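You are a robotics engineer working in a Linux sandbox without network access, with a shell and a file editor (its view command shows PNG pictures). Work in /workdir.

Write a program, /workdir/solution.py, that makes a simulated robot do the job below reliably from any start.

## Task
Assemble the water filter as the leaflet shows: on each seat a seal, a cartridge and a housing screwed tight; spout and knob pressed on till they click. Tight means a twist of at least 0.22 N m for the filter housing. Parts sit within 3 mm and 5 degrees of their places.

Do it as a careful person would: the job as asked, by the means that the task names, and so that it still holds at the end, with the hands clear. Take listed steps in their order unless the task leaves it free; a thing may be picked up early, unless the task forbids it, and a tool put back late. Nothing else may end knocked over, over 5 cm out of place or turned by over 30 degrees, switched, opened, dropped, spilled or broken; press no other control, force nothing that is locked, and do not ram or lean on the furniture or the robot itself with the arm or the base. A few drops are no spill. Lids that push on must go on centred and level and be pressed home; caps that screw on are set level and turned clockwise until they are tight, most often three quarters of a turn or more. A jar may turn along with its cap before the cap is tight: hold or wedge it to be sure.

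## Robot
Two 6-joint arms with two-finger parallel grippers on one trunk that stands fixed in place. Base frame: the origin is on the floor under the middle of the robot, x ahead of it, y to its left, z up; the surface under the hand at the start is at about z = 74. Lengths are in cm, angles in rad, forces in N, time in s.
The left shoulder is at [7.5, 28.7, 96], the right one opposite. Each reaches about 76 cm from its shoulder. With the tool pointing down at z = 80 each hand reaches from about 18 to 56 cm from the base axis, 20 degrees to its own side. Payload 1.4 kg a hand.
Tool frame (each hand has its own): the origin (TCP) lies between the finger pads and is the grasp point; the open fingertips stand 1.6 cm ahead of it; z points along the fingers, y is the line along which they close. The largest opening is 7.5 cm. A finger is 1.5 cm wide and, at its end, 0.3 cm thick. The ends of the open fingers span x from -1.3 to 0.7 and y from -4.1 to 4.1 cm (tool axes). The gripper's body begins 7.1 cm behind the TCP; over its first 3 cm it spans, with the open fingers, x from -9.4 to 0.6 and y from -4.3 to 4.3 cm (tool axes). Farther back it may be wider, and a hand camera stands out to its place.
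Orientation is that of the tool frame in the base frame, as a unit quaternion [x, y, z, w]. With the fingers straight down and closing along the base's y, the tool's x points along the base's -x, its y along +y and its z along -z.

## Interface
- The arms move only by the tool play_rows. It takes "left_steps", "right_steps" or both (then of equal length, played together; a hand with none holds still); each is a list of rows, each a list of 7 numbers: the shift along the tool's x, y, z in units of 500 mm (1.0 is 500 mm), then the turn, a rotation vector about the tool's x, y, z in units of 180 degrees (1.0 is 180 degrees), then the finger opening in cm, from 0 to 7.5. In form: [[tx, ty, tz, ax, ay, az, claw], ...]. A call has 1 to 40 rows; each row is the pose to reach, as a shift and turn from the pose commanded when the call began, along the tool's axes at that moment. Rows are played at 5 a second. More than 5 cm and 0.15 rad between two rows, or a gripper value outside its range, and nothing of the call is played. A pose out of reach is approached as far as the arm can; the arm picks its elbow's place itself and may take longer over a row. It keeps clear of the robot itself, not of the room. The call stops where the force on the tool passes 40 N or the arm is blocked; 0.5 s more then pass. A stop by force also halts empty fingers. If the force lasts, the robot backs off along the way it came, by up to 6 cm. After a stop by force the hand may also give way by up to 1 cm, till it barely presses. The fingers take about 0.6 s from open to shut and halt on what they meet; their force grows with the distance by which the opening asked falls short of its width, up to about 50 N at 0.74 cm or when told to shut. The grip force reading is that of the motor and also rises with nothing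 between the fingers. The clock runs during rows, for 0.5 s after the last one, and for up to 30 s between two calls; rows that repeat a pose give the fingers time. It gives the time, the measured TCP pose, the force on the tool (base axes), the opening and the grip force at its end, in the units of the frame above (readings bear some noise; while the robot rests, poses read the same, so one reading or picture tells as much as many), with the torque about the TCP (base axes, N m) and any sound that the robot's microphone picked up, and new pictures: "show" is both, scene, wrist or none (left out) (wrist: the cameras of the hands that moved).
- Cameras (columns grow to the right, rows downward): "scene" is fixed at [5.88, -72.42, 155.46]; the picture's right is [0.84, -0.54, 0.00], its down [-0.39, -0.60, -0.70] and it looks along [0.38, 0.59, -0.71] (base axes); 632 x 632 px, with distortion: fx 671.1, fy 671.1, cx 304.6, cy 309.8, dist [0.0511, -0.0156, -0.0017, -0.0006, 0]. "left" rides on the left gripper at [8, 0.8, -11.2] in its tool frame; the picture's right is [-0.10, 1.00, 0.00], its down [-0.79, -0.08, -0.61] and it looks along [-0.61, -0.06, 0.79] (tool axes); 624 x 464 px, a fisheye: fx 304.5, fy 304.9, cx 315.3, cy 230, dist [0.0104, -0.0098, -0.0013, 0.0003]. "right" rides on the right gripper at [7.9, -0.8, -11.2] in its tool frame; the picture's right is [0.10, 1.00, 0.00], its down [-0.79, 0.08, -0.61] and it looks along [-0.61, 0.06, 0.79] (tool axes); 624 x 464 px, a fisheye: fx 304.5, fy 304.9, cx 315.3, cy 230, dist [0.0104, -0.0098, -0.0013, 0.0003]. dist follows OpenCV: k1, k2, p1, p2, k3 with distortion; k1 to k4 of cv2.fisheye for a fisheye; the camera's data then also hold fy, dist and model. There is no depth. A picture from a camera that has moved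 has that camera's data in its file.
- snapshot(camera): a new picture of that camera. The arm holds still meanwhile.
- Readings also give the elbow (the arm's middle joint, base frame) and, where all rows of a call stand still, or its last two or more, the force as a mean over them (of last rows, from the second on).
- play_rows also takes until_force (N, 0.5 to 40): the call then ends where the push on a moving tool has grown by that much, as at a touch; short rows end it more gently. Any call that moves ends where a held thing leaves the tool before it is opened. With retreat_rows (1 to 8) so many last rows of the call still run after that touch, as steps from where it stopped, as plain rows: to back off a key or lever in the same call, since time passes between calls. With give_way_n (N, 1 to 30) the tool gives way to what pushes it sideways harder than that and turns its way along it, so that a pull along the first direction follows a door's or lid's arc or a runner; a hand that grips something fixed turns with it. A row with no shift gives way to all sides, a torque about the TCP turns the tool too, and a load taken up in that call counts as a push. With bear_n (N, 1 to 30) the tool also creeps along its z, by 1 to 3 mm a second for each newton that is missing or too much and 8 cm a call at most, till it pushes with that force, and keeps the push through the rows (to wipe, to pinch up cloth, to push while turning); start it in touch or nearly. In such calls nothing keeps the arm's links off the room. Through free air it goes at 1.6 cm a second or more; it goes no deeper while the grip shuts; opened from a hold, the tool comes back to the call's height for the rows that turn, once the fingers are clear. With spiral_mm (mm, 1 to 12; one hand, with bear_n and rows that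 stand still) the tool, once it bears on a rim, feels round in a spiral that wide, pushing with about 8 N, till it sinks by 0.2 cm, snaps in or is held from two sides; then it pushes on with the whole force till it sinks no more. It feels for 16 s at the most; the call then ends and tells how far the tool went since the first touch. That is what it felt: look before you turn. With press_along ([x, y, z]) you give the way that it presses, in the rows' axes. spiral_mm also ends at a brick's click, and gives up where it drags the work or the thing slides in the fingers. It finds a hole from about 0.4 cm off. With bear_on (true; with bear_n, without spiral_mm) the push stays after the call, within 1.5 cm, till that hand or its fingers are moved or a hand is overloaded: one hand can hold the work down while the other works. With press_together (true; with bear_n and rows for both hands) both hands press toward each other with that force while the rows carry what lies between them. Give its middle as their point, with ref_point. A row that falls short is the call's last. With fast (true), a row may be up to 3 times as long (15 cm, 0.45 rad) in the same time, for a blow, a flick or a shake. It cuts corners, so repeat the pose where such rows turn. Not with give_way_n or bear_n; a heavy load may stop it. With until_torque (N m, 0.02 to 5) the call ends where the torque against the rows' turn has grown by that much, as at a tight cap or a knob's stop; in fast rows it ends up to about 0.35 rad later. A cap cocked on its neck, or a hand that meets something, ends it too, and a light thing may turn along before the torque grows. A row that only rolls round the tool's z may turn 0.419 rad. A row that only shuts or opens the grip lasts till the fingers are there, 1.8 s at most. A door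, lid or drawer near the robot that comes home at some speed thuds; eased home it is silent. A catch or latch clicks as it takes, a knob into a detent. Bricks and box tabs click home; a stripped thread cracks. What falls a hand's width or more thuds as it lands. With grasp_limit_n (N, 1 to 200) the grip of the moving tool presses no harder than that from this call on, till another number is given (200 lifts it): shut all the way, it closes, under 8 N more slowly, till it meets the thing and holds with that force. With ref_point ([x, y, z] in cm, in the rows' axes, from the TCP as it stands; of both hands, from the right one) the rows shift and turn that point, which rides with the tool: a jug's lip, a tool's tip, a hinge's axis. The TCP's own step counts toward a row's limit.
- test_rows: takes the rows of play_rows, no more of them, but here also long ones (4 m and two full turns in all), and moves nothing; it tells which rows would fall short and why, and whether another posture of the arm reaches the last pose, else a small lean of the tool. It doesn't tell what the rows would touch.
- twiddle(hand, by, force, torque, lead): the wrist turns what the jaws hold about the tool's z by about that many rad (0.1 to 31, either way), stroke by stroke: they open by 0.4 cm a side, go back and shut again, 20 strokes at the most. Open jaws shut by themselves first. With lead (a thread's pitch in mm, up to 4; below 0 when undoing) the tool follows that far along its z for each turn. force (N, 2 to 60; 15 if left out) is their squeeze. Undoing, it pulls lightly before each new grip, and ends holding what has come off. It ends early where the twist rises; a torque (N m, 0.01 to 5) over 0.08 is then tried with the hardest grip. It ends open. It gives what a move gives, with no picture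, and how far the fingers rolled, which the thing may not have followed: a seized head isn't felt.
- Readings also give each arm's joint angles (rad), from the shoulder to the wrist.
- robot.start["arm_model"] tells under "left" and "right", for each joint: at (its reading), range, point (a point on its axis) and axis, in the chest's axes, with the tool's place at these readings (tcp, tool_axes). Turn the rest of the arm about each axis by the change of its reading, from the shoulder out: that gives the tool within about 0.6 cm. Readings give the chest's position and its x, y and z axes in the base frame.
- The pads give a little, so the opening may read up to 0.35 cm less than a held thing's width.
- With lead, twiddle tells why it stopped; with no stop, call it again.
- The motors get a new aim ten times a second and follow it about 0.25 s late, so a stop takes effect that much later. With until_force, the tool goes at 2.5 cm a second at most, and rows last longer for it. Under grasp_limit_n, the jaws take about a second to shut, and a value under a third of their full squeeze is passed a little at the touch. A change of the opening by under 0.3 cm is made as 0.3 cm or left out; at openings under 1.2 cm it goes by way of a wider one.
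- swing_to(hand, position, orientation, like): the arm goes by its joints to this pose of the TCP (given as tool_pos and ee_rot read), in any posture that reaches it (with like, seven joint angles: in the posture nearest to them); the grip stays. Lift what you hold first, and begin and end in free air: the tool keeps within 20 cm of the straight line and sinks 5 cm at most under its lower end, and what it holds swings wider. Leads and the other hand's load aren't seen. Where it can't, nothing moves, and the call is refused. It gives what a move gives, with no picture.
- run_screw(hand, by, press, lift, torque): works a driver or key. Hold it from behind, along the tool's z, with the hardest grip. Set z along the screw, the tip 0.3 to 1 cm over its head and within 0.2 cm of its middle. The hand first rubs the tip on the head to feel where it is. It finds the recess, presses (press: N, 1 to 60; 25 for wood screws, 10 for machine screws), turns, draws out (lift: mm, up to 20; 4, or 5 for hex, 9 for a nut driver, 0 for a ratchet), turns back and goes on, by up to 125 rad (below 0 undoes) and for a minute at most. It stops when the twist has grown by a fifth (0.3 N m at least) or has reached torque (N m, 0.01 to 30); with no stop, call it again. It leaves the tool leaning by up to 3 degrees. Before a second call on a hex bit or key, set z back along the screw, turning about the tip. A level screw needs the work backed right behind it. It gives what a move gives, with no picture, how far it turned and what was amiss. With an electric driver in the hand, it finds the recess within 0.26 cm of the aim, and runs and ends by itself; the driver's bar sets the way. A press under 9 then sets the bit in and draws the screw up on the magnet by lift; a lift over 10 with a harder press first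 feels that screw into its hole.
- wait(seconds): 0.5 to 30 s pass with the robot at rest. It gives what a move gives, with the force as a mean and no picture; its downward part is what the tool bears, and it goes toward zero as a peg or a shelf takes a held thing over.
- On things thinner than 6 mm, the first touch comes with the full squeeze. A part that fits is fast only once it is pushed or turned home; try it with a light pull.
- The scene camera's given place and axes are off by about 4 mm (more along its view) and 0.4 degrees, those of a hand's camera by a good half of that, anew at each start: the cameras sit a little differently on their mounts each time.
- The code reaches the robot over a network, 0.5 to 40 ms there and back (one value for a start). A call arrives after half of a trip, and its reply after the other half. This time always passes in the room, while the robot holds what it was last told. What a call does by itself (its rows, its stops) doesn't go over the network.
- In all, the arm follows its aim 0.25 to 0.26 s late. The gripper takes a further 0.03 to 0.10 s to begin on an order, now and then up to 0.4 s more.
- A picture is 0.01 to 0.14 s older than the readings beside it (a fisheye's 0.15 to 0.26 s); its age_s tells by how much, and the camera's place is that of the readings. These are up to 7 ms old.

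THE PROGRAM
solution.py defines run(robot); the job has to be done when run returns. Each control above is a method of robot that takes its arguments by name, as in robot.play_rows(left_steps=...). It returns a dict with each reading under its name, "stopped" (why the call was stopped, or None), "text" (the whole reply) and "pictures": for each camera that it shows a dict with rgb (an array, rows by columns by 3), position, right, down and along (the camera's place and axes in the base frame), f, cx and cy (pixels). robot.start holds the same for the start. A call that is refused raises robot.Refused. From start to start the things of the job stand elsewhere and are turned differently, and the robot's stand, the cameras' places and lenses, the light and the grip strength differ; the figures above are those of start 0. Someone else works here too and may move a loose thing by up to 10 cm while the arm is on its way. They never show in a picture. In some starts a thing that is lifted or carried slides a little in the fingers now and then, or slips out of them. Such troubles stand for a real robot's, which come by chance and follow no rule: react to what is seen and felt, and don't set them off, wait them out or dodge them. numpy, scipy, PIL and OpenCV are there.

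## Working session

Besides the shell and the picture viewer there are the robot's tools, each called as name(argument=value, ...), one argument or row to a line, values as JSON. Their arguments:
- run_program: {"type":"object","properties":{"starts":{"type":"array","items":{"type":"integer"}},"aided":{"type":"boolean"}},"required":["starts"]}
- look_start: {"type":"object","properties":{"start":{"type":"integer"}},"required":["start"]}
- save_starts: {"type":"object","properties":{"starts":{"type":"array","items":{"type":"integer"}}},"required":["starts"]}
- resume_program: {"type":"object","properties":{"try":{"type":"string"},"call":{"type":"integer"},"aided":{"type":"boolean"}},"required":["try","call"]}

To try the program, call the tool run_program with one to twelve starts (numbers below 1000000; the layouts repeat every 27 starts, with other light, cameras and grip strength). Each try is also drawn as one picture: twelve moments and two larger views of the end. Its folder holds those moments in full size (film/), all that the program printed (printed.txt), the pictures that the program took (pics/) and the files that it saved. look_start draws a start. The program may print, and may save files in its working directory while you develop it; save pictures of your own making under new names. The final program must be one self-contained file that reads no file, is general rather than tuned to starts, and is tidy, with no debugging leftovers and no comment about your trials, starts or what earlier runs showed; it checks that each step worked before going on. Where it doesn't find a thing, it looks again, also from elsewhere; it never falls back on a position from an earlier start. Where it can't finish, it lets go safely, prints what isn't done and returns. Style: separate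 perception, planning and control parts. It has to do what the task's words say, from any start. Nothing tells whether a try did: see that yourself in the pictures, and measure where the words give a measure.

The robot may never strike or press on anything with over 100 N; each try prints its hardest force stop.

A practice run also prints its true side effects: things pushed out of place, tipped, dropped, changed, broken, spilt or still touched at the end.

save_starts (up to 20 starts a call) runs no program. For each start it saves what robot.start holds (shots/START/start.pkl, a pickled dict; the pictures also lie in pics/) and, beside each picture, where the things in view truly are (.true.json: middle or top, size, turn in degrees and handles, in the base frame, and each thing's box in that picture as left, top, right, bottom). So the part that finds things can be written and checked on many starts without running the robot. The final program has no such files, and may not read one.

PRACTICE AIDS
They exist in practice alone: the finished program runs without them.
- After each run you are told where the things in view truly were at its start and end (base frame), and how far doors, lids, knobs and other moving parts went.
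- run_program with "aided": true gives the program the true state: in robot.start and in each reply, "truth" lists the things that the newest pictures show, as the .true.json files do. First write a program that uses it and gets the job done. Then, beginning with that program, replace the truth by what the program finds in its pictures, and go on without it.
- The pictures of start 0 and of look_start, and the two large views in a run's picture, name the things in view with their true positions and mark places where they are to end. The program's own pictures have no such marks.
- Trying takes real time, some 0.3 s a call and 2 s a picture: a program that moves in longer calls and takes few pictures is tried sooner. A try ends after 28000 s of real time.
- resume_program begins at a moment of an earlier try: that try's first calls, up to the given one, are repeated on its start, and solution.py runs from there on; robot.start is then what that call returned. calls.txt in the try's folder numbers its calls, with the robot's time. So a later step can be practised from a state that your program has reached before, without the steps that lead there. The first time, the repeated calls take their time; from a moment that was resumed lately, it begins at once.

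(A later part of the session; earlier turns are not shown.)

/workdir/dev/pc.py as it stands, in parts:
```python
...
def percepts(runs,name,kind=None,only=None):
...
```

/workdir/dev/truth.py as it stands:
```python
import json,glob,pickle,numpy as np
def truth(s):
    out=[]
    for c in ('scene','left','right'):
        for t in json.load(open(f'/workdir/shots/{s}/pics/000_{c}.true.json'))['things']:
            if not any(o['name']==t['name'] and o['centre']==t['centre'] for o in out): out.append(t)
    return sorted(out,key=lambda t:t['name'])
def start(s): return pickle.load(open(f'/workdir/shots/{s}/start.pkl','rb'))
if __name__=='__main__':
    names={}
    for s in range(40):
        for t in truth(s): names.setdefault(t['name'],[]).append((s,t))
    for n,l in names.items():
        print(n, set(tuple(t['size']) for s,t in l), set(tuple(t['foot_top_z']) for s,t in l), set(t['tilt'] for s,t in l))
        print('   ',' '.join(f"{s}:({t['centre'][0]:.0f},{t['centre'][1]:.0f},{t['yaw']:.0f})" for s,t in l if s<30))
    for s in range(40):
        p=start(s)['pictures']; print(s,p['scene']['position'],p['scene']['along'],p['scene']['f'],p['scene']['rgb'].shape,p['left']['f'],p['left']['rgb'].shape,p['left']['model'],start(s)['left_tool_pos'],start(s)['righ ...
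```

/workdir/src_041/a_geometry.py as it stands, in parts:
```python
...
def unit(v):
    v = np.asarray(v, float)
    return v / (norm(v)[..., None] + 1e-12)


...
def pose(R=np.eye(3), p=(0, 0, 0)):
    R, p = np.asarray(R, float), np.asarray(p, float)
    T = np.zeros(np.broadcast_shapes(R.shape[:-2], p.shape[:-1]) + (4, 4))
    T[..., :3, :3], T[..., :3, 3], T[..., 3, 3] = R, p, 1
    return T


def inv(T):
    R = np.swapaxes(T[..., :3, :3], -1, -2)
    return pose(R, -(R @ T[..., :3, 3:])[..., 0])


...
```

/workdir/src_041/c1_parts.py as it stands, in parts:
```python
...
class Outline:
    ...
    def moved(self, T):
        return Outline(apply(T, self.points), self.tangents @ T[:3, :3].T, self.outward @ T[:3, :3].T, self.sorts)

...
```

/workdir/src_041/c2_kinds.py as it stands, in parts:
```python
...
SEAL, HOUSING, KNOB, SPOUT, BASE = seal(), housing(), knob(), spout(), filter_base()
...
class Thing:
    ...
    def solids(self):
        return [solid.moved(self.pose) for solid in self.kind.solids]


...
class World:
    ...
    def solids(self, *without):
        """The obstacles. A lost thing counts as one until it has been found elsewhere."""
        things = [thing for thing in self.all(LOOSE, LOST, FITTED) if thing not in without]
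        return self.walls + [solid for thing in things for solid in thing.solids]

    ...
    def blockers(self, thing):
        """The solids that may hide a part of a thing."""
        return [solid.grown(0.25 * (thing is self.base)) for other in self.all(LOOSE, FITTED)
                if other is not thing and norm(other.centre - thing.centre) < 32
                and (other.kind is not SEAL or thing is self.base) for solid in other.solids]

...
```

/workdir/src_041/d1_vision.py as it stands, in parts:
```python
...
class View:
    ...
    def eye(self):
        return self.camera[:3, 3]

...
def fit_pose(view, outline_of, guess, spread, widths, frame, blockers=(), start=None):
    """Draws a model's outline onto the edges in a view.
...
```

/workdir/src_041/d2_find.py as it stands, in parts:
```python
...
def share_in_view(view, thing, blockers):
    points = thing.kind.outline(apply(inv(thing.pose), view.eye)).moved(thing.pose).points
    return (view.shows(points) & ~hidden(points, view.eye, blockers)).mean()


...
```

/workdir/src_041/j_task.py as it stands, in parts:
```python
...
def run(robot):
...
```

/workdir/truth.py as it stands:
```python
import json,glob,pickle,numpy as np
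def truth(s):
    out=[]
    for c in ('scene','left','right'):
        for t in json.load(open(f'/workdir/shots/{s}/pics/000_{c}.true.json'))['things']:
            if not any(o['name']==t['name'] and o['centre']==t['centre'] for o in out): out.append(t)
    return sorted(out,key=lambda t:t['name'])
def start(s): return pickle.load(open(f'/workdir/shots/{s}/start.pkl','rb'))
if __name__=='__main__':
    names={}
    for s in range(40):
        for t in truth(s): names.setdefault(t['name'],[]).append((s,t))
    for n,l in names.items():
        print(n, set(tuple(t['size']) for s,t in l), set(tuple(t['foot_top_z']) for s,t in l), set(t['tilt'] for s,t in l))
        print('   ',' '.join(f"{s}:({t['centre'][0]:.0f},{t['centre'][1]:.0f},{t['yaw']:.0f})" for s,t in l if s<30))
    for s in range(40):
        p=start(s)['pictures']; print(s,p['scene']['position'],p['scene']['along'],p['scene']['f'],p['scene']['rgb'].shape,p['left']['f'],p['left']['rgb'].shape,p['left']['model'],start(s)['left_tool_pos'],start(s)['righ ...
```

View /workdir/v/a.png

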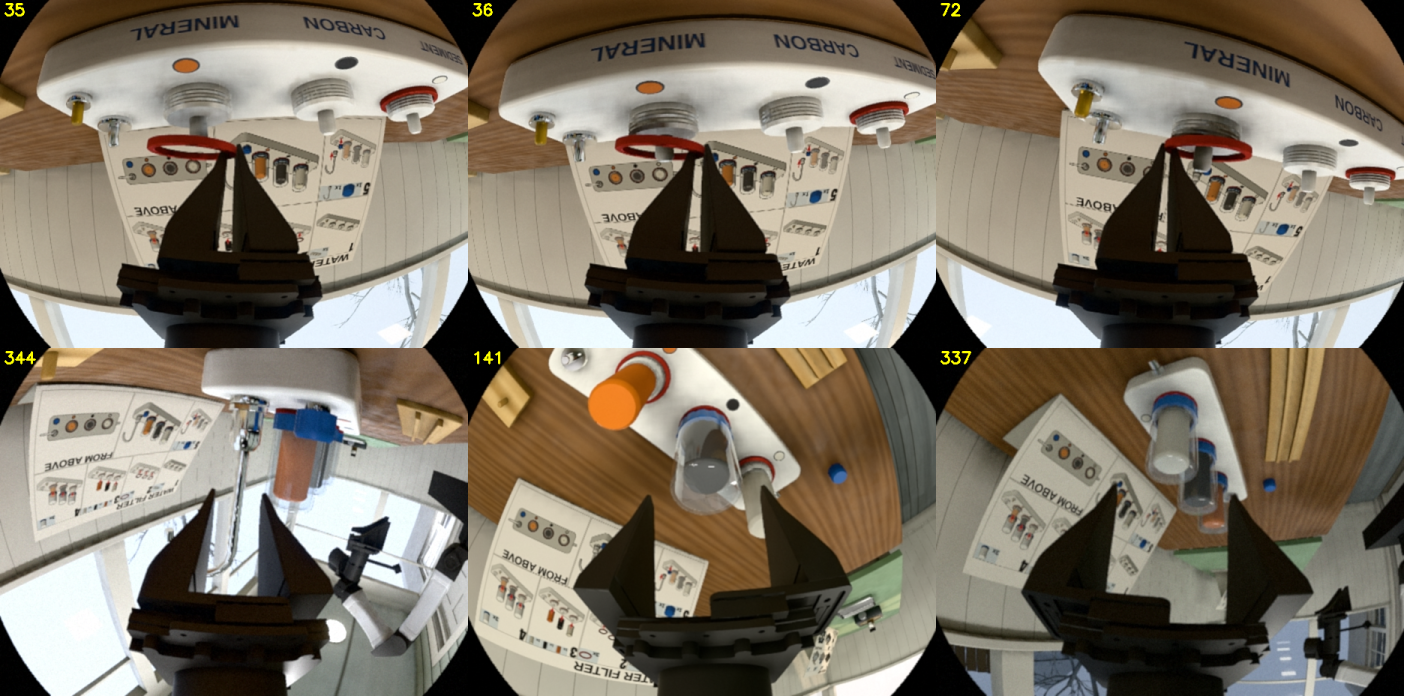

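```bash
cd /workdir; cat dev/pc.py; cat dev/ov.py | head -30
```

```text
# loader for recorded perception calls: for d in percepts(runs,name): d.world,d.view,d.args,d.result,d.truth,d.base (base pose seen in that view)
exec(open('/workdir/dev/an3.py').read())
from types import SimpleNamespace as NS
KINDS={k.name:k for k in (*INVENTORY,BASE)}
def percepts(runs,name,kind=None,only=None):
    for run in sorted(glob.glob('/workdir/runs/'+runs)):
        if not os.path.exists(run+'/percepts.pkl'): continue
        f=open(run+'/percepts.pkl','rb');L=[]
        while 1:
            try: L.append(pickle.load(f))
            except Exception: break
        bases={d['n']:d['result'] for d in L if d['name']=='sight_base'};seen=set()
        for d in L:
            if d['name']!=name or only and d['n'] not in only: continue
            w=World();w.things=[Thing(KINDS[n],p,s) for n,p,s in d['things']];w.base=w.things[0];args=[];th=None
            for a in d['args']:
                if isinstance(a,tuple) and a[0]=='T': th=a=w.things[a[1]]
                elif isinstance(a,tuple) and a[0]=='S': th=w.things[a[2]];a=Site(*[r for r in SITES if r[0]==a[1]][0],th)
                args.append(a)
            if kind and kind not in th.kind.name or (d['n'],id(th) if name=='follow' else 0) in seen: continue
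            seen.add((d['n'],0))
            v=View.__new__(View);vars(v).update(d['view']);v.free=cv2.imdecode(d['free'],0)
            v.rgb=np.ascontiguousarray(cv2.imread(run+'/c%03d_%s.png'%(d['n'],v.side or 'scene'))[:,:,::-1])
            if name=='fit_held': th.pose=v.tool@d['result']
            b=[x for x in d['truth'] if 'filter base' in x['name']]
            B=pose(rz(b[0]['yaw']*DEG),b[0]['centre'][:2]+[74.5])@pose(p=X) if b else None
            yield NS(run=os.path.basename(run),n=d['n'],world=w,view=v,args=args,thing=th,result=d['result'],truth=d['truth'],base=bases.get(d['n']),B=B,t=th and truth_of(d['truth'],th),opening=d['opening'])
# ov.py NAME KIND run:n ... : zoomed overlays; green = result, red = argument (guess)
exec(open('/workdir/dev/pc.py').read())
name,kind=sys.argv[1:3];ims=[];H=int(os.environ.get('H',60));S=int(os.environ.get('S',360))
for a in sys.argv[3:]:
    run,n=a.split(':');run=run if '_' in run else os.environ.get('R','030')+'_start'+run
    d=next(percepts(run,name,kind,[int(n)]));v=d.view;K=d.thing.kind
    if name=='fit_held': Ts=[v.tool@d.args[1],v.tool@d.result]
    elif name=='follow': Ts=[d.thing.pose,d.result]
    else: Ts=[d.args[1]@inv(d.world.base.pose)@d.thing.pose,None if d.result is None else d.args[1]@d.result]
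    c=v.project(apply(Ts[0],K.centre));k=S/(2*H);M=np.array([[k,0,-(c[0]-H)*k],[0,k,-(c[1]-H)*k]])
    I=cv2.warpAffine(v.rgb[:,:,::-1],M,(S,S),flags=cv2.INTER_CUBIC);I=np.uint8(255*(I/255.)**0.7)
    for T,col in zip(Ts,((0,0,255),(0,255,0))):
        if T is None: continue
        P=K.outline(apply(inv(T),v.eye)).moved(T).points
        for x,y in v.project(P)[v.shows(P)]@M[:,:2].T+M[:,2]: cv2.circle(I,(int(x),int(y)),1,col,-1)
    cv2.putText(I,a,(5,20),0,.6,(0,255,255),2);ims.append(I)
c=min(len(ims),int(os.environ.get('C',4)))
while len(ims)%c: ims.append(ims[0]*0)
cv2.imwrite('/workdir/v/a.png',np.vstack([np.hstack(ims[i:i+c]) for i in range(0,len(ims),c)]))
```

```bash
cd /workdir; cat dev/an3.py | head -8; cat > /tmp/sb.py <<'EOF'
exec(open('/workdir/dev/pc.py').read())
np.set_printoptions(precision=2,suppress=True,linewidth=200)
rows=[]
for d in percepts('041_start*','sight_base'):
    if not d.args or d.args[0] is None: continue
    known=d.args[0]; w=d.world; v=d.view; bl=w.blockers(w.base)
    fit = fit_pose(v, base_outline, known, [0.004] * 3 + [0.2] * 3, (7, 4, 3, 2), pose(p=known[:3, 3]), bl + Thing(BASE, known).solids[1:])
    # supports if the base had been moved
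    mv=[fit_pose(v, base_outline, k2, [0.004] * 3 + [0.2] * 3, (7, 4, 3, 2), pose(p=k2[:3, 3]), bl + Thing(BASE, k2).solids[1:]).support for k2 in (known@pose(p=3*X),known@pose(p=2*Y))] if fit.support<.7 or len(rows)%10==0 else None
    rows.append(fit.support)
    if fit.support<.7: print(d.run,d.n,'%.2f/%.2f'%(fit.support,fit.in_view),(fit.pose-known)[:3,3],'eye z %.1f'%(v.eye[2]-77.6),'res',None if d.result is None else (d.result-known)[:3,3],np.array(mv))
print(len(rows),np.percentile(rows,[1,5,10,50]))
EOF
python3 /tmp/sb.py
```

```text
import sys,pickle,os,json,time,glob,numpy as np
sys.path.insert(0,'/workdir/dev')
from truth import start,truth
np.set_printoptions(precision=2,suppress=True,linewidth=200)
for f in sorted(glob.glob('/workdir/src/*.py')): exec(compile(open(f).read(),f,'exec'))
_s=open('/workdir/dev/an2.py').read();exec(_s[_s.index('def draw('):])
def calls(run,pics=True):
    d='/workdir/runs/'+run;f=open(d+'/calls.pkl','rb');L=[]
041_start121 179 0.00/0.00 [0. 0. 0.] eye z 18.9 res None [0.   0.12]
041_start124 141 0.69/0.40 [-0.03  0.09 -0.07] eye z 23.4 res None [0.5  0.07]
041_start124 183 0.00/0.00 [0. 0. 0.] eye z 13.4 res None [0. 0.]
041_start124 305 0.67/0.18 [ 0.07 -0.16 -0.11] eye z 13.9 res [-0.19  0.1   0.21] [0.49 0.18]
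041_start124 420 0.58/0.19 [ 0.03 -0.06 -0.14] eye z 15.4 res [-0.2   0.01 -0.09] [0.57 0.17]
041_start124 467 0.58/0.19 [ 0.06 -0.14 -0.21] eye z 15.3 res [-0.16 -0.02 -0.07] [0.52 0.19]
041_start126 36 0.67/0.69 [ 0.15  0.05 -0.07] eye z 5.3 res None [0.34 0.17]
041_start126 40 0.68/0.68 [ 0.16 -0.02 -0.06] eye z 5.3 res None [0.34 0.23]
041_start126 54 0.67/0.69 [ 0.08  0.12 -0.03] eye z 5.9 res None [0.32 0.27]
041_start126 58 0.66/0.70 [ 0.1  -0.   -0.04] eye z 5.5 res None [0.33 0.2 ]
041_start126 72 0.65/0.64 [0.11 0.09 0.03] eye z 5.2 res None [0.29 0.25]
041_start126 76 0.69/0.63 [ 0.05  0.11 -0.08] eye z 5.2 res None [0.29 0.27]
041_start127 160 0.00/0.00 [0. 0. 0.] eye z 18.4 res None [0. 0.]
041_start127 344 0.56/0.46 [-0.31  0.17 -0.06] eye z 2.3 res None [0.39 0.11]
041_start127 350 0.59/0.45 [-0.38  0.08  0.03] eye z 2.3 res None [0.45 0.15]
041_start127 356 0.63/0.47 [-0.33  0.16 -0.01] eye z 2.3 res [-0.35  0.26 -0.01] [0.5  0.09]
041_start128 233 0.50/0.01 [ 0.03 -0.    0.05] eye z 11.9 res None [0.75 0.07]
041_start128 235 0.51/0.25 [ 0.08 -0.19 -0.04] eye z 3.9 res [-0.22 -0.45  0.03] [0.17 0.31]
041_start129 199 0.50/0.01 [-0.08 -0.01 -0.07] eye z 14.2 res None [0.62 0.14]
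041_start129 368 0.63/0.42 [-0.12  0.15 -0.14] eye z 6.3 res [-0.24  0.03 -0.11] [0.33 0.09]
041_start131 198 0.62/0.02 [-0.06  0.04 -0.05] eye z 15.8 res None [0.04 0.  ]
041_start132 190 0.00/0.00 [0. 0. 0.] eye z 15.0 res None [0. 0.]
458 [0.5  0.71 0.82 0.95]
```

```bash
cd /workdir; cat > /tmp/fs.py <<'EOF'
exec(open('/workdir/dev/pc.py').read())
for d in itertools.chain(percepts('041_start*','fit_seated','knob'),percepts('036_start*','fit_seated','knob')):
    site,base=d.args; w=d.world; v=d.view; frame=site.pose(base,site.rest); bl=[s.moved(base@inv(w.base.pose)) for s in w.blockers(d.thing)]
    out=[]
    for lat in (.05,.15,.3):
        f=fit_pose(v,knob_outline,frame,(.004,.004,.002,lat,lat,.3),(9,6,4,3,2),frame,bl); out.append('%s %.2f'%((inv(base)@f.pose)[:3,3]-site.spot*[1,1,0],f.support))
    e=unit(v.eye-frame[:3,3]); print(d.run[-3:],d.n,'elev %.0f'%np.degrees(np.arcsin(e[2])),'inview %.2f'%share_in_view(v,w.base,w.blockers(w.base)),None if d.result is None else '%.2f'%d.result[2,3],*out)
EOF
python3 /tmp/fs.py; python3 dev/ov.py fit_seated knob 041_start124:297
```

```text
121 313 elev 65 inview 0.29 3.72 [0.03 0.01 3.72] 0.75 [0.09 0.1  3.54] 0.88 [0.11 0.14 3.46] 0.90
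122 307 elev 71 inview 0.28 3.73 [ 0.01 -0.01  3.73] 0.40 [ 0.04 -0.06  3.73] 0.44 [ 0.05 -0.06  3.71] 0.44
123 288 elev 65 inview 0.29 3.58 [ 0.02 -0.01  3.58] 0.50 [ 0.06 -0.04  3.61] 0.46 [ 0.05 -0.04  3.61] 0.48
124 297 elev 65 inview 0.28 5.22 [-0.01  0.01  3.69] 0.37 [ 0.09 -0.05  3.73] 0.38 [ 0.1  -0.04  3.72] 0.38
124 312 elev 64 inview 0.29 None [ 0.   -0.    3.85] 0.00 [ 0.   -0.    3.85] 0.00 [ 0.   -0.    3.85] 0.00
124 313 elev 42 inview 0.55 None [-0.01  0.    4.36] 0.10 [-0.09  0.01  4.29] 0.10 [-0.25  0.05  4.16] 0.10
124 314 elev 40 inview 0.50 None [-0.   -0.01  4.12] 0.08 [-0.04 -0.06  4.08] 0.10 [-0.04 -0.22  3.96] 0.10
125 341 elev 65 inview 0.29 3.62 [0.01 0.02 3.62] 0.69 [0.02 0.15 3.41] 0.88 [0.03 0.22 3.3 ] 0.92
126 409 elev 40 inview 0.52 3.77 [0.   0.03 3.77] 0.85 [-0.06  0.08  3.71] 0.88 [-0.12  0.12  3.65] 0.94
127 284 elev 66 inview 0.37 3.54 [0.02 0.02 3.62] 0.71 [0.1  0.01 3.51] 0.87 [ 0.14 -0.    3.43] 0.88
128 290 elev 70 inview 0.26 3.71 [0.02 0.03 3.71] 0.85 [0.11 0.07 3.51] 0.94 [0.13 0.08 3.46] 0.94
129 326 elev 71 inview 0.25 3.65 [0.01 0.04 3.65] 0.69 [0.08 0.06 3.51] 0.75 [0.1  0.07 3.46] 0.77
130 356 elev 65 inview 0.28 3.54 [0.   0.01 3.63] 0.60 [-0.01  0.15  3.43] 0.83 [0.   0.24 3.29] 0.94
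131 370 elev 42 inview 0.45 3.71 [ 0.   -0.03  3.71] 0.94 [-0.04 -0.06  3.67] 0.98 [-0.11 -0.09  3.61] 0.98
132 313 elev 64 inview 0.31 3.59 [0.03 0.01 3.59] 0.85 [0.05 0.07 3.49] 0.90 [0.05 0.1  3.44] 0.90
105 310 elev 65 inview 0.28 3.45 [-0.01 -0.    3.6 ] 0.40 [-0.01 -0.01  3.61] 0.40 [0.12 0.11 3.37] 0.73
106 347 elev 64 inview 0.20 3.63 [-0.01 -0.03  3.63] 0.92 [-0.03 -0.12  3.47] 0.96 [-0.03 -0.16  3.4 ] 0.96
108 342 elev 41 inview 0.55 3.76 [-0.04 -0.03  3.76] 0.65 [0.03 0.12 3.75] 0.67 [-0.02  0.16  3.69] 0.69
112 321 elev 70 inview 0.25 3.55 [ 0.02 -0.01  3.7 ] 0.71 [0.1  0.   3.54] 0.81 [0.15 0.01 3.45] 0.88
113 436 elev 65 inview 0.29 3.71 [0.02 0.01 3.71] 0.81 [0.09 0.1  3.54] 0.88 [0.12 0.14 3.46] 0.90
114 298 elev 71 inview 0.26 3.39 [ 0.01 -0.02  3.68] 0.46 [0.06 0.07 3.52] 0.63 [0.14 0.07 3.35] 0.77
116 399 elev 41 inview 0.42 3.74 [ 0.   -0.02  3.74] 0.94 [-0.02 -0.05  3.71] 0.96 [-0.04 -0.07  3.68] 0.96
117 317 elev 71 inview 0.26 3.64 [0.01 0.   3.64] 0.65 [0.1  0.01 3.46] 0.73 [0.16 0.01 3.34] 0.79
119 331 elev 59 inview 0.35 3.68 [0.01 0.02 3.68] 0.54 [-0.08  0.11  3.52] 0.77 [-0.23  0.24  3.24] 0.96
120 307 elev 65 inview 0.37 3.41 [ 0.02 -0.    3.57] 0.77 [ 0.12 -0.01  3.38] 0.88 [ 0.17 -0.02  3.28] 0.90
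```

View /workdir/v/a.png

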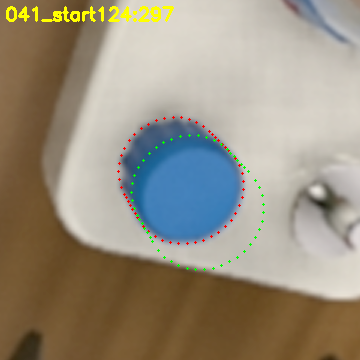

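```bash
cd /workdir; wc -l src/*; cat src/d3_follow*
```

```text
   146 src/a_geometry.py
   140 src/b_arm.py
   207 src/c1_parts.py
   321 src/c2_kinds.py
   208 src/d1_vision.py
   300 src/d2_find.py
   152 src/d3_follow.py
   248 src/e_plan.py
   197 src/f_paths.py
   263 src/h_control.py
   341 src/i_skills.py
   162 src/j_task.py
  2685 total


def follow(world, view, thing):
    """The pose of a loose thing as a view shows it, or None if it isn't about where it was."""
    for search in (0, 1.5):
        fit = fit_resting(view, thing.kind, thing.pose, world.blockers(thing), search)
        if fit.support > thing.kind.sure + 0.15 * (search == 0) and fit.in_view > 0.25:
            return fit.pose
    return None


def sift(world, views, spout, guess, frame, spread):
    """The pose of the lying spout that fits some views best, and how well it does (up to about 1).

    Its thin, shiny tube shows many false edges, so a cloud of poses is narrowed down step by step.
    """
    def placed(x):
        return frame @ pose(rot(x[..., :3] * spread[:3]), x[..., 3:] * spread[3:]) @ inv(frame) @ guess

    random, mean, scatter = np.random.default_rng(0), np.zeros(6), np.eye(6)
    for reach in (0.9, 0.7, 0.55, 0.45, 0.4, 0.35, 0.35):
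        x, T = random.multivariate_normal(mean, scatter, 500), placed(mean)
        scores = np.mean([view.rank(lying_spout_outline(T[2, :3], apply(inv(T), view.eye)), placed(x),
                                    reach * view.f / norm(frame[:3, 3] - view.eye)) for view in views], 0)
        best = x[np.argsort(scores - 0.004 * dot(x, x))[-40:]]
        mean, scatter = best.mean(0), 1.3 * np.cov(best.T)
    shares = [share_in_view(view, Thing(SPOUT, placed(mean)), world.blockers(spout)) for view in views]
    return placed(mean), scores.max() / max(np.mean(shares), 0.5)


def triangulate(world, views):
    """Settles the pose of the spout, which may lie askew and on either side. One view tells little of depth."""
    for spout in world.all(LOOSE, LOST, kind=SPOUT):
        fits = [sift(world, views, spout, T, T @ pose(p=8 * Z), (0.07, 0.07, 0.3, 0.8, 0.6, 1.0))
                for T in (spout.pose, spout.pose @ pose(rz(np.pi)))]
        T, score = max(fits, key=lambda fit: fit[1])
        spout.pose, spout.state = (T, LOOSE) if score > 0.68 else (spout.pose, LOST)


def follow_spout(world, view, spout):
    """The pose of the triangulated spout as one view shows it, or None."""
    T, score = sift(world, [view], spout, spout.pose, pose(p=spout.centre), (0.001, 0.001, 0.02, 0.5, 0.5, 0.01))
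    return T if score > 0.6 else None


def sight_base(world, view, known=None):
    """The filter base as a view shows it, or None. A sighting from nearly the same place may be given."""
    blockers = world.blockers(world.base)
    if known is not None:
        fit = fit_pose(view, base_outline, known, [0.004] * 3 + [0.2] * 3, (7, 4, 3, 2), pose(p=known[:3, 3]),
                       blockers + Thing(BASE, known).solids[1:])
        if fit.support > 0.7:
            return fit.pose
    fit = fit_base(view, world.base.pose, blockers, 0.012, 0.7, 16)
    if fit.support < 0.7:
        fit = find_base(view, world.base.pose[:3, 3], 13)
    if fit is None:
        return None
    distance, angle = gap(levelled(fit.pose), world.base.pose)
    if fit.in_view > 0.3 and (distance > 1.2 or angle > 2.5 * DEG):
        world.place_base(levelled(fit.pose))
    return fit.pose


def review(world, view):
    """Checks all that a view should show and seeks what is lacking; tells whether anything has changed."""
    before = world.base.pose
    if share_in_view(view, world.base, world.blockers(world.base)) > 0.45:
        sight_base(world, view)
    changed = world.base.pose is not before
    for thing in world.all(LOOSE):
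        if norm(thing.centre - view.eye) < 42 and share_in_view(view, thing, world.blockers(thing)) > 0.6:
            seen = follow(world, view, thing)
            if seen is None:
                thing.state, changed = LOST, True
            elif norm(apply(seen, thing.kind.centre) - thing.centre) > 1.2:
                thing.pose, changed = seen, True
    if any(world.lacks(kind) for kind in INVENTORY):
        chart = chart_of(world, [view])
        chart.allowed &= norm(chart.points - view.eye) < 55       # farther off, one view is easily misled
        changed |= complete(world, chart)
    return changed


def fit_held(world, view, thing, grip):
    """The pose of a held part in the tool's frame. Between the pads it may have slid and swung."""
    kind, pads = thing.kind, view.tool @ pose(p=1.0 * Z)
    guess = thing.pose = view.tool @ grip
    if kind is SEAL:
        spread, searches = (0.15, 0.12, 0.15, 0.3, 0.25, 0.3), (((0.2, 0.2, 0, 0.7, 0, 0.7), 0.17),)
    elif kind in (KNOB, SPOUT):      # too little of these shows to tell more than a slide along their length
        along = grip[:3, 2] if kind is KNOB else np.cross(Y, grip[:3, 1])
        pads = pads @ pose(ry(np.arctan2(along[0], along[2])))
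        spread, searches = (0.001, 0.001, 0.001, 0.003, 0.06, 0.2), ()
    else:
        spread = (0.001, 0.001, 0.001, 0.3, 0.06, 0.3)
        searches = ((0, 0, 0, 0.7, 0, 0.7), 0.12), ((0, 0.2, 0, 0.7, 0, 0.7), 0.3)
    blockers = world.blockers(thing)
    fit = fit_pose(view, kind.outline, guess, spread, (9, 6, 4, 3, 2), pads, blockers)
    for spans, margin in searches:
        if fit.support < kind.sure + 0.3:
            starts = variations(guess, pads, spans, (0.2, 0.2, 1, 0.7, 1, 0.7))
            slid = best_fit(view, kind.outline, starts, np.maximum(spread, 0.3 * np.array(spans)), pads, blockers)
            fit = slid if slid.support > fit.support + margin else fit
    return inv(view.tool) @ fit.pose if fit.support > kind.sure - 0.1 else grip


def fit_seated(world, view, site, base):
    """The pose, in the filter base's frame, of the part on a site; None if the view shows none there."""
    thing, frame = site.thing, site.pose(base, site.rest)
    guess = base @ inv(world.base.pose) @ thing.pose
    blockers = [solid.moved(base @ inv(world.base.pose)) for solid in world.blockers(thing)]
    outline = site.kind.outline
    if site.kind is SEAL:
        hanging = [pose(ry(tilt * DEG), [offset, 0, lift + 2.85 * np.sin(tilt * DEG)])
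                   for tilt in (0, 6, 12, 18, 24) for offset in (0, 0.4, 0.8, 1.2, 1.6) for lift in (0, 0.35, 0.7, 1.1)]
        poses, spread = (frame @ pose(ROUND)[:, None] @ np.array(hanging)).reshape(-1, 4, 4), [0.1] * 3 + [0.3] * 3
        starts = poses[np.argsort(view.rank(outline(apply(inv(guess), view.eye)), poses, 3))[-12:]]
    else:
        starts = variations(guess, frame, (0, 0, 0, 0, 0, 1.2), (1, 1, 1, 1, 1, 0.4))
        spread = (0.004, 0.004, 0.002, 0.05, 0.05, 0.3)
    fit = fit_pose(view, outline, guess, spread, (6, 4, 3, 2), frame, blockers)
    other = best_fit(view, outline, starts, spread, frame, blockers)
    if other.support > fit.support + 0.05:
        fit = other
    return inv(base) @ fit.pose if fit.support > 0.42 else None


def tube_scores(view, poses):
    """For many poses of the spout: how far the colour changes at its tube's edges, and not just outside them."""
    soft, (spine, way), scores = cv2.GaussianBlur(view.rgb, (0, 0), 0.7), SPOUT_SPINE, []
    for batch in np.array_split(inv(view.camera) @ poses, 1 + len(poses) // 2000):
        points = apply(batch, spine)
        side, pixel = unit(np.cross(way @ np.swapaxes(batch[:, :3, :3], 1, 2), points)), norm(points)[..., None] / view.f
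        pixels = view.pixels(np.array([[points + s * side * (0.4 + k * pixel) for s in (1, -1)] for k in (-1.3, 1.3, 3.9)]))
        steps = np.minimum(norm(np.diff(view.sample(soft, pixels).astype(np.float32), axis=0)) / 28, 1)
        scores.append(((steps[0] - 0.8 * steps[1]) * (view.sample(view.free, pixels).min(0) > 250)).mean((0, 2)))
    return np.concatenate(scores)


def hook_heading(sightings, site, expected):
    """How the spout is turned on its stub, by views and the base's pose in each; None if they show no spout."""
    turns = np.radians(np.arange(-180, 180, 1.2))
    plays = variations(pose(), pose(), (0.015, 0.015, 0, 0, 0, 0.15), (0.005, 0.005, 1, 1, 1, 0.15))
    poses = (plays @ pose(rz(expected + turns))[:, None]).reshape(-1, 4, 4)
    scores = np.array([tube_scores(view, site.pose(base, site.rest) @ poses).reshape(len(turns), -1)
                       for view, base in sightings], float)
    odds = np.exp(scores / 0.02).sum(2).prod(0) * (np.exp(-0.5 * (turns / (4 * DEG)) ** 2) + 0.01)
    best = odds.argmax()
    odds *= abs(wrap(turns - turns[best])) < 4 * DEG
    turn = turns[best] + odds @ wrap(turns - turns[best]) / odds.sum()
    return expected + turn if scores[:, best].max(1).mean() > 0.28 else None
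```

```bash
cd /workdir; cat src/i_skills*
```

```text
# ======================================================================================
# Control: handling the parts
# ======================================================================================

SEATED = 0.55                       # a part that stands no higher than this over its rest is on its site
CIRCLE = np.vstack([0 * X, spokes(18), spokes(18)[:4], 0 * X])
RUBS = (0.25, 0.45, 0.65, 0.9, 1.1)     # radii of the circles that feel for a peg
TIGHT = 0.5                         # N m: over twice what is asked, and half of what drags the base along


def take_hold(arm, tool, width, squeeze):
    """Goes in from before a part and grips it, or comes out again; gives the shift of the part along the pads."""
    arm.open_width = arm.opening
    try:
        arm.reach(backed(tool, STANDOFF - 1), tool)
        short = (inv(arm.tool) @ tool)[:3, 3]
        arm.shut(width, squeeze)
    except Mishap:
        let_go(arm)
        raise
    return pose(p=short * [1, 0, 1])


def let_go(arm):
    arm.release()
    arm.withdraw(backed(arm.command))


def pick_up(rig, leg, view):
    """Takes a part that a view has just shown, after a last look from close by."""
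    arm, thing, world = rig.arms[leg.side], leg.thing, rig.world
    grasp = inv(thing.pose) @ shifted(leg.take, -0.25 * (thing.kind is SPOUT) * Z)      # well under its thin tube
    locate = follow_spout if thing.kind is SPOUT else follow
    seen = locate(world, view, thing)
    thing.pose = thing.pose if seen is None else seen
    thing.tried += (thing.pose @ grasp,)
    view = rig.travel(arm, backed(thing.pose @ grasp))
    near = locate(world, view, thing)
    if near is None and (seen is None or share_in_view(view, thing, world.blockers(thing)) > 0.4):
        thing.state = LOST
        raise Mishap(f"the {thing.kind.name} is not where it was")
    if near is not None:
        before, thing.pose = thing.centre, near
        if norm(thing.centre - before) > 1.5:
            raise Mishap(f"the {thing.kind.name} has moved")
    grip = take_hold(arm, thing.pose @ grasp, leg.width, thing.kind.squeeze) @ inv(grasp)
    arm.load, arm.grip, thing.state = thing, grip, HELD
    arm.settle(arm.line(shifted(arm.command, leg.lift * Z), step=1.2), show="wrist")
    rig.look(arm)


def set_down(rig, arm, leg):
    """Leaves the held part on the table."""
    thing, place = arm.load, leg.leave @ arm.grip
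    rig.travel(arm, shifted(leg.leave, LIFT * Z))
    tool = place @ inv(arm.grip)
    arm.play(arm.shaken(arm.line(shifted(tool, 1.5 * Z), shifted(tool, -0.35 * Z), step=0.7)))
    thing.pose, thing.state = place, LOOSE
    let_go(arm)


def base_nearby(rig, arm, base):
    """The filter base as the hand sees it from close by; an earlier sighting where too little of it shows."""
    view = rig.look(arm)
    seen = sight_base(rig.world, view, base)
    if seen is None and share_in_view(view, rig.world.base, rig.world.blockers(rig.world.base)) < 0.4:
        return base
    if seen is None or gap(seen, base)[0] > 1.2:
        raise Mishap("the filter base has moved")
    return seen


def steer(rig, arm, base, goal):
    """Brings the held part by sight to a goal that is given for a pose of the base; gives that pose."""
    for _ in range(3):
        arm.reach(goal(base), show="wrist")
        base = base_nearby(rig, arm, base)
        if norm((arm.tool @ arm.grip - goal(base) @ arm.grip)[:3, 3]) < 0.22:
            break
    return base


def hook_seal(rig, arm, leg, base):
    """Hooks the held seal's far side over its neck and draws it in, so that it can drop."""
    def goal(pull, height, base):
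        return hooking(leg.leave, arm.grip, leg.stop.site.pose(base, NECK_TOP), pull, height)

    rig.travel(arm, goal(-0.4, 2.4, base))
    base = steer(rig, arm, base_nearby(rig, arm, base), partial(goal, -0.4, 0.35))
    arm.play(arm.shaken(arm.line(goal(-0.35, -0.05, base), step=0.2)))
    arm.play(arm.shaken(arm.line(goal(0.35, -0.05, base), step=0.2)))


def hover(leg, grip, height, base):
    """The tool's pose that holds a part upright over its site."""
    return aligned(leg.leave, grip, leg.stop.site.pose(base, height))


def held_offset(arm, site, base):
    """Where the held part is: its way off the site's axis, and its height over the site's rest."""
    offset = (arm.tool @ arm.grip - site.pose(base, site.rest))[:3, 3]
    height = offset @ base[:3, 2]
    return offset - height * base[:3, 2], height


def lower(arm, site, base):
    """Lowers the held part in short steps as far as it follows; tells whether it is down on its peg."""
    start, (off_axis, top) = arm.tool, held_offset(arm, site, base)
    height, before = top, np.inf
    while before - height > 0.25:
        arm.play(arm.shaken(arm.line(shifted(start, (max(height - 0.6, -0.4) - top) * base[:3, 2]), step=0.3)))
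        before, (off_axis, height) = height, held_offset(arm, site, base)
    return height < SEATED + 0.15 and norm(off_axis) < 1


def rub(arm, site, base, radius):
    """Circles the held part round its site's axis, bearing lightly on what lies under it."""
    off_axis = held_offset(arm, site, base)[0]
    ring = radius * spokes(int(radius * 52) + 4) @ rz(heading(off_axis)).T
    way = np.vstack([np.linspace(off_axis, ring[0], 2, endpoint=False), ring, ring[:len(ring) // 5]])
    tools = shifted(arm.tool, way - off_axis)
    path = arm.model.pushing(arm.model.solve(tools)[0], -1.6 * base[:3, 2], (tools @ arm.grip)[:, :3, 3])
    arm.play(arm.trembling(path, 1.0) + [path[-1]])


def slip_over_peg(rig, arm, leg, base):
    """Lowers the held part over its peg; where it meets the peg's top, feels round in widening circles."""
    site = leg.stop.site
    inward = unit((arm.model.true.origin - leg.leave[:3, 3]) * [1, 1, 0])       # a soft arm skids outward
    for _ in range(2):
        base = steer(rig, arm, base, lambda base: shifted(hover(leg, arm.grip, site.entry + 0.45, base), 0.2 * inward))
        if lower(arm, site, base):
            return
        for radius in RUBS:
            rub(arm, site, base, radius)
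            if lower(arm, site, base):
                return
        rise = site.entry + 1.0 - site.rest - held_offset(arm, site, base)[1]
        arm.withdraw(shifted(arm.tool, rise * base[:3, 2]))
    raise BadGrip(f"the {site.kind.name} does not go on")


def set_on_neck(rig, arm, leg, base):
    """Lowers the held housing over its cartridge, and circles it on the neck so that it drops into the thread."""
    site = leg.stop.site
    arm.reach(*[hover(leg, arm.grip, site.entry + height, base) for height in (0.5, -1.5)])
    base = steer(rig, arm, base, lambda base: hover(leg, arm.grip, site.rest + 1.1, base))
    seat = hover(leg, arm.grip, site.rest - 0.3, base)
    arm.play(arm.shaken(arm.line(seat, step=0.4)))
    for radius in (0.55, 0.85):
        pressed = shifted(seat, (held_offset(arm, site, base)[1] - 0.3) * base[:3, 2])
        arm.slide(*shifted(pressed, radius * CIRCLE))
        arm.play(arm.shaken(arm.line(shifted(seat, held_offset(arm, site, base)[0]), step=0.4)))
        if held_offset(arm, site, base)[1] < SEATED:
            return
    raise BadGrip("the housing does not go on")


def put_on(rig, arm, leg, base):
    """Leaves the held part on its site."""
    site, thing = leg.stop.site, arm.load
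    try:
        if site.kind is SEAL:
            hook_seal(rig, arm, leg, base)
        else:
            rig.travel(arm, hover(leg, arm.grip, site.entry + 1.5, base))
            (set_on_neck if site.kind is HOUSING else slip_over_peg)(rig, arm, leg, base_nearby(rig, arm, base))
    except Mishap:
        rise = site.entry + 2 - (inv(base) @ arm.tool @ arm.grip)[2, 3]
        if rise > 0 and arm.holds:
            arm.withdraw(shifted(arm.tool, rise * Z))
        raise
    turn = heading((inv(base) @ thing.pose)[:3, 0])
    thing.pose = site.pose(rig.world.base.pose, site.rest) @ pose(rz(turn))
    thing.state, site.thing = FITTED, thing
    let_go(arm)


def seek_missing(rig, site):
    """Looks elsewhere for a part that does not show on its site; gives the mishap."""
    world, thing = rig.world, site.thing
    thing.state, known = LOST, list(world.things)
    rig.search(thing.kind)
    found = [other for other in world.all(LOOSE, kind=thing.kind) if other not in known]
    if any(norm((other.centre - thing.centre)[:2]) > 2 for other in found):
        site.thing = None
        return Mishap(f"the {thing.kind.name} has left its site")
    world.things = [other for other in world.things if other is not thing and other not in found] + [thing]
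    thing.state = FITTED
    return Mishap(f"the {thing.kind.name} is not to be seen on its site")


def inspect(rig, arm, site, like=None, opening=None):
    """The pose of a site's part in the frame of the filter base, and that of the base as the hand sees it."""
    for view in rig.views(arm, site.thing.centre, site.thing, like, opening, distance=10):
        base = sight_base(rig.world, view)
        if base is not None and (seated := fit_seated(rig.world, view, site, base)) is not None:
            return seated, base
    raise seek_missing(rig, site)


def take_back(rig, site, seated):
    """Counts a site's part as loose again."""
    thing, site.thing = site.thing, None
    thing.pose, thing.state = rig.world.base.pose @ seated, LOOSE
    raise Mishap(f"the {thing.kind.name} sits badly")


def confirm_seated(rig, arm, site, like=None, opening=None):
    """Makes sure that a round part is down on its site; gives the base's pose as the hand sees it."""
    seated, base = inspect(rig, arm, site, like, opening)
    if seated[2, 3] > site.rest + SEATED + 0.15 * (site.kind is HOUSING):
        take_back(rig, site, seated)
    site.thing.pose = site.pose(rig.world.base.pose, seated[2, 3])
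    return base


def confirm_spout(rig, arm, site, like, opening):
    """Makes sure that the spout stands on its stub and notes how it is turned; gives the base's pose."""
    world, thing = rig.world, site.thing
    views = rig.views(arm, apply(thing.pose, BEND), thing, like, WIDEST, distance=9)
    sightings = [(view, base) for view in views if (base := sight_base(world, view)) is not None]
    if not sightings:
        raise Mishap("the filter base is not in sight")
    turn = hook_heading(sightings, site, heading((inv(world.base.pose) @ thing.pose)[:3, 0]))
    if turn is None:
        raise seek_missing(rig, site)
    thing.pose = site.pose(world.base.pose, site.rest) @ pose(rz(turn))
    arm.play([arm.aim] * 2, opening)
    return sightings[0][1]


def settle_seal(rig, arm, site):
    """Sees to it that a seal lies flat round its neck. If not, it is pushed in and drawn down by turns."""
    push = None
    for _ in range(8):
        seated, base = inspect(rig, arm, site)
        offset, tilt = (seated[:3, 3] - site.spot) * [1, 1, 0], seated[:3, 2] * [1, 1, 0]
        if seated[2, 3] < site.rest + 0.25 and norm(offset) < 0.35 and norm(tilt) < 5 * DEG:
            return
        push = norm(offset) > 0.3 if push is None else not push
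        low_side = unit(base[:3, :3] @ (tilt if norm(tilt) > 6 * DEG else offset) * [1, 1, 0])
        side, stations = (low_side, PUSH_IN) if push else (-low_side, DRAW_DOWN)
        price, tools = plan_touch(arm.model, site.pose(base, DECK)[:3, 3], side, stations, rig.world.solids(site.thing))
        if np.isfinite(price):
            rig.travel(arm, tools[0], opening=0)
            arm.reach(tools[1])
            arm.slide(tools[2], step=0.2)
            arm.press(-4 * side - base[:3, 2] if push else -7 * base[:3, 2], apply(arm.tool, 1.6 * Z))
            arm.slide(*tools[3:-1], step=0.2)
            arm.withdraw(tools[-1])
    take_back(rig, site, seated)


def best_stroke(rig, thing, angle):
    strokes = [plan_stroke(model, thing, angle, rig.world.solids(thing)) for model in rig.models.values()]
    if not any(strokes):
        raise Mishap(f"neither hand can get at the {thing.kind.name}")
    return min(filter(None, strokes), key=lambda stroke: stroke.price)


def begin_stroke(rig, stroke, base, squeeze):
    """Grips a part on its site at the start of a stroke; gives the stroke's poses and the base's."""
    arm, tools = rig.arms[stroke.side], inv(rig.world.base.pose) @ stroke.tools
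    rig.travel(arm, backed(base @ tools[0]))
    base = base_nearby(rig, arm, base)
    take_hold(arm, base @ tools[0], stroke.width, squeeze)
    return base @ tools, base


def turn_once(arm, path):
    """Turns the gripped housing through a stroke or till it is tight; gives the rest of the stroke."""
    stop = arm.play(path[1:] + path[-1:], may_stop=True, until_torque=0.3)
    if stop and "torque" not in stop:
        raise Mishap(f"the {arm.side} arm stopped: {stop}")
    rest = path[1 + np.argmin(norm(path - arm.joints)):] if stop else []
    while rest and arm.twist < TIGHT:
        arm.play(paced(arm.model, [arm.aim, rest.pop(0)]))
    return rest


def screw_tight(rig, arm, site):
    """Turns a housing clockwise, stroke by stroke, till it is down on its seal and tight."""
    thing = site.thing
    stroke = best_stroke(rig, thing, -2 * np.pi)
    arm, squeeze = rig.arms[stroke.side], 30
    base = confirm_seated(rig, arm, site, stroke.tools[0], stroke.opening)
    tools, _ = begin_stroke(rig, stroke, base, squeeze)
    try:
        sunk = site.rest - (inv(rig.world.base.pose) @ thing.pose)[2, 3]
        if sunk > 0.3:      # it may have dropped past the start of its thread
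            arm.slide(shifted(tools[0], (sunk + 0.6) * Z), shifted(tools[0], (sunk - 0.2) * Z), step=0.15)
            arm.release()
            arm.settle(arm.line(tools[0]))
            arm.shut(stroke.width, squeeze)
        path = list(arm.model.solve(tools)[0])
        for _ in range(int(9 * np.pi / stroke.angle) + 2):
            done = len(path) - len(turn_once(arm, path))
            if arm.twist >= TIGHT:
                break
            squeeze = min(squeeze + 4 * (arm.twist > 0.3), 42)
            arm.release()
            arm.settle(path[:done - 1][::-1])
            arm.shut(stroke.width, squeeze)
        else:
            raise Mishap("the housing does not get tight")
    finally:
        let_go(arm)
    thing.pose = site.pose(rig.world.base.pose, HOUSING_HOME)
    if inspect(rig, arm, site)[0][2, 3] > HOUSING_HOME + 0.35:
        raise Mishap("the housing binds before it is home")


def press_home(rig, arm, site):
    """Presses the knob or the spout on till it clicks; the spout is swung to its place before that."""
    thing, confirm = site.thing, confirm_spout if site.kind is SPOUT else confirm_seated
    for _ in range(8):
        stroke = best_stroke(rig, thing, swivel(rig.world, thing))
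        arm = rig.arms[stroke.side]
        base = confirm(rig, arm, site, stroke.tools[0], stroke.opening)
        angle = swivel(rig.world, thing)
        stroke = plan_stroke(arm.model, thing, angle, rig.world.solids(thing))
        if stroke is None:
            continue
        tools, base = begin_stroke(rig, stroke, base, 200)
        clicks = arm.clicks
        try:
            if angle:
                arm.play(arm.shaken(list(arm.model.solve(tools[1:])[0])))
                thing.pose = stroke.tools[-1] @ inv(stroke.tools[0]) @ thing.pose
            if abs(angle) < 12 * DEG and abs(swivel(rig.world, thing)) < 2 * DEG:
                for force in PRESS_FORCES:
                    arm.press(-force * base[:3, 2], site.pose(base, site.rest + 1)[:3, 3])
                    if arm.clicks > clicks:
                        return
                raise Mishap(f"the {thing.kind.name} does not click")
        finally:
            let_go(arm)
    raise Mishap(f"the {thing.kind.name} does not come round to its place")
```

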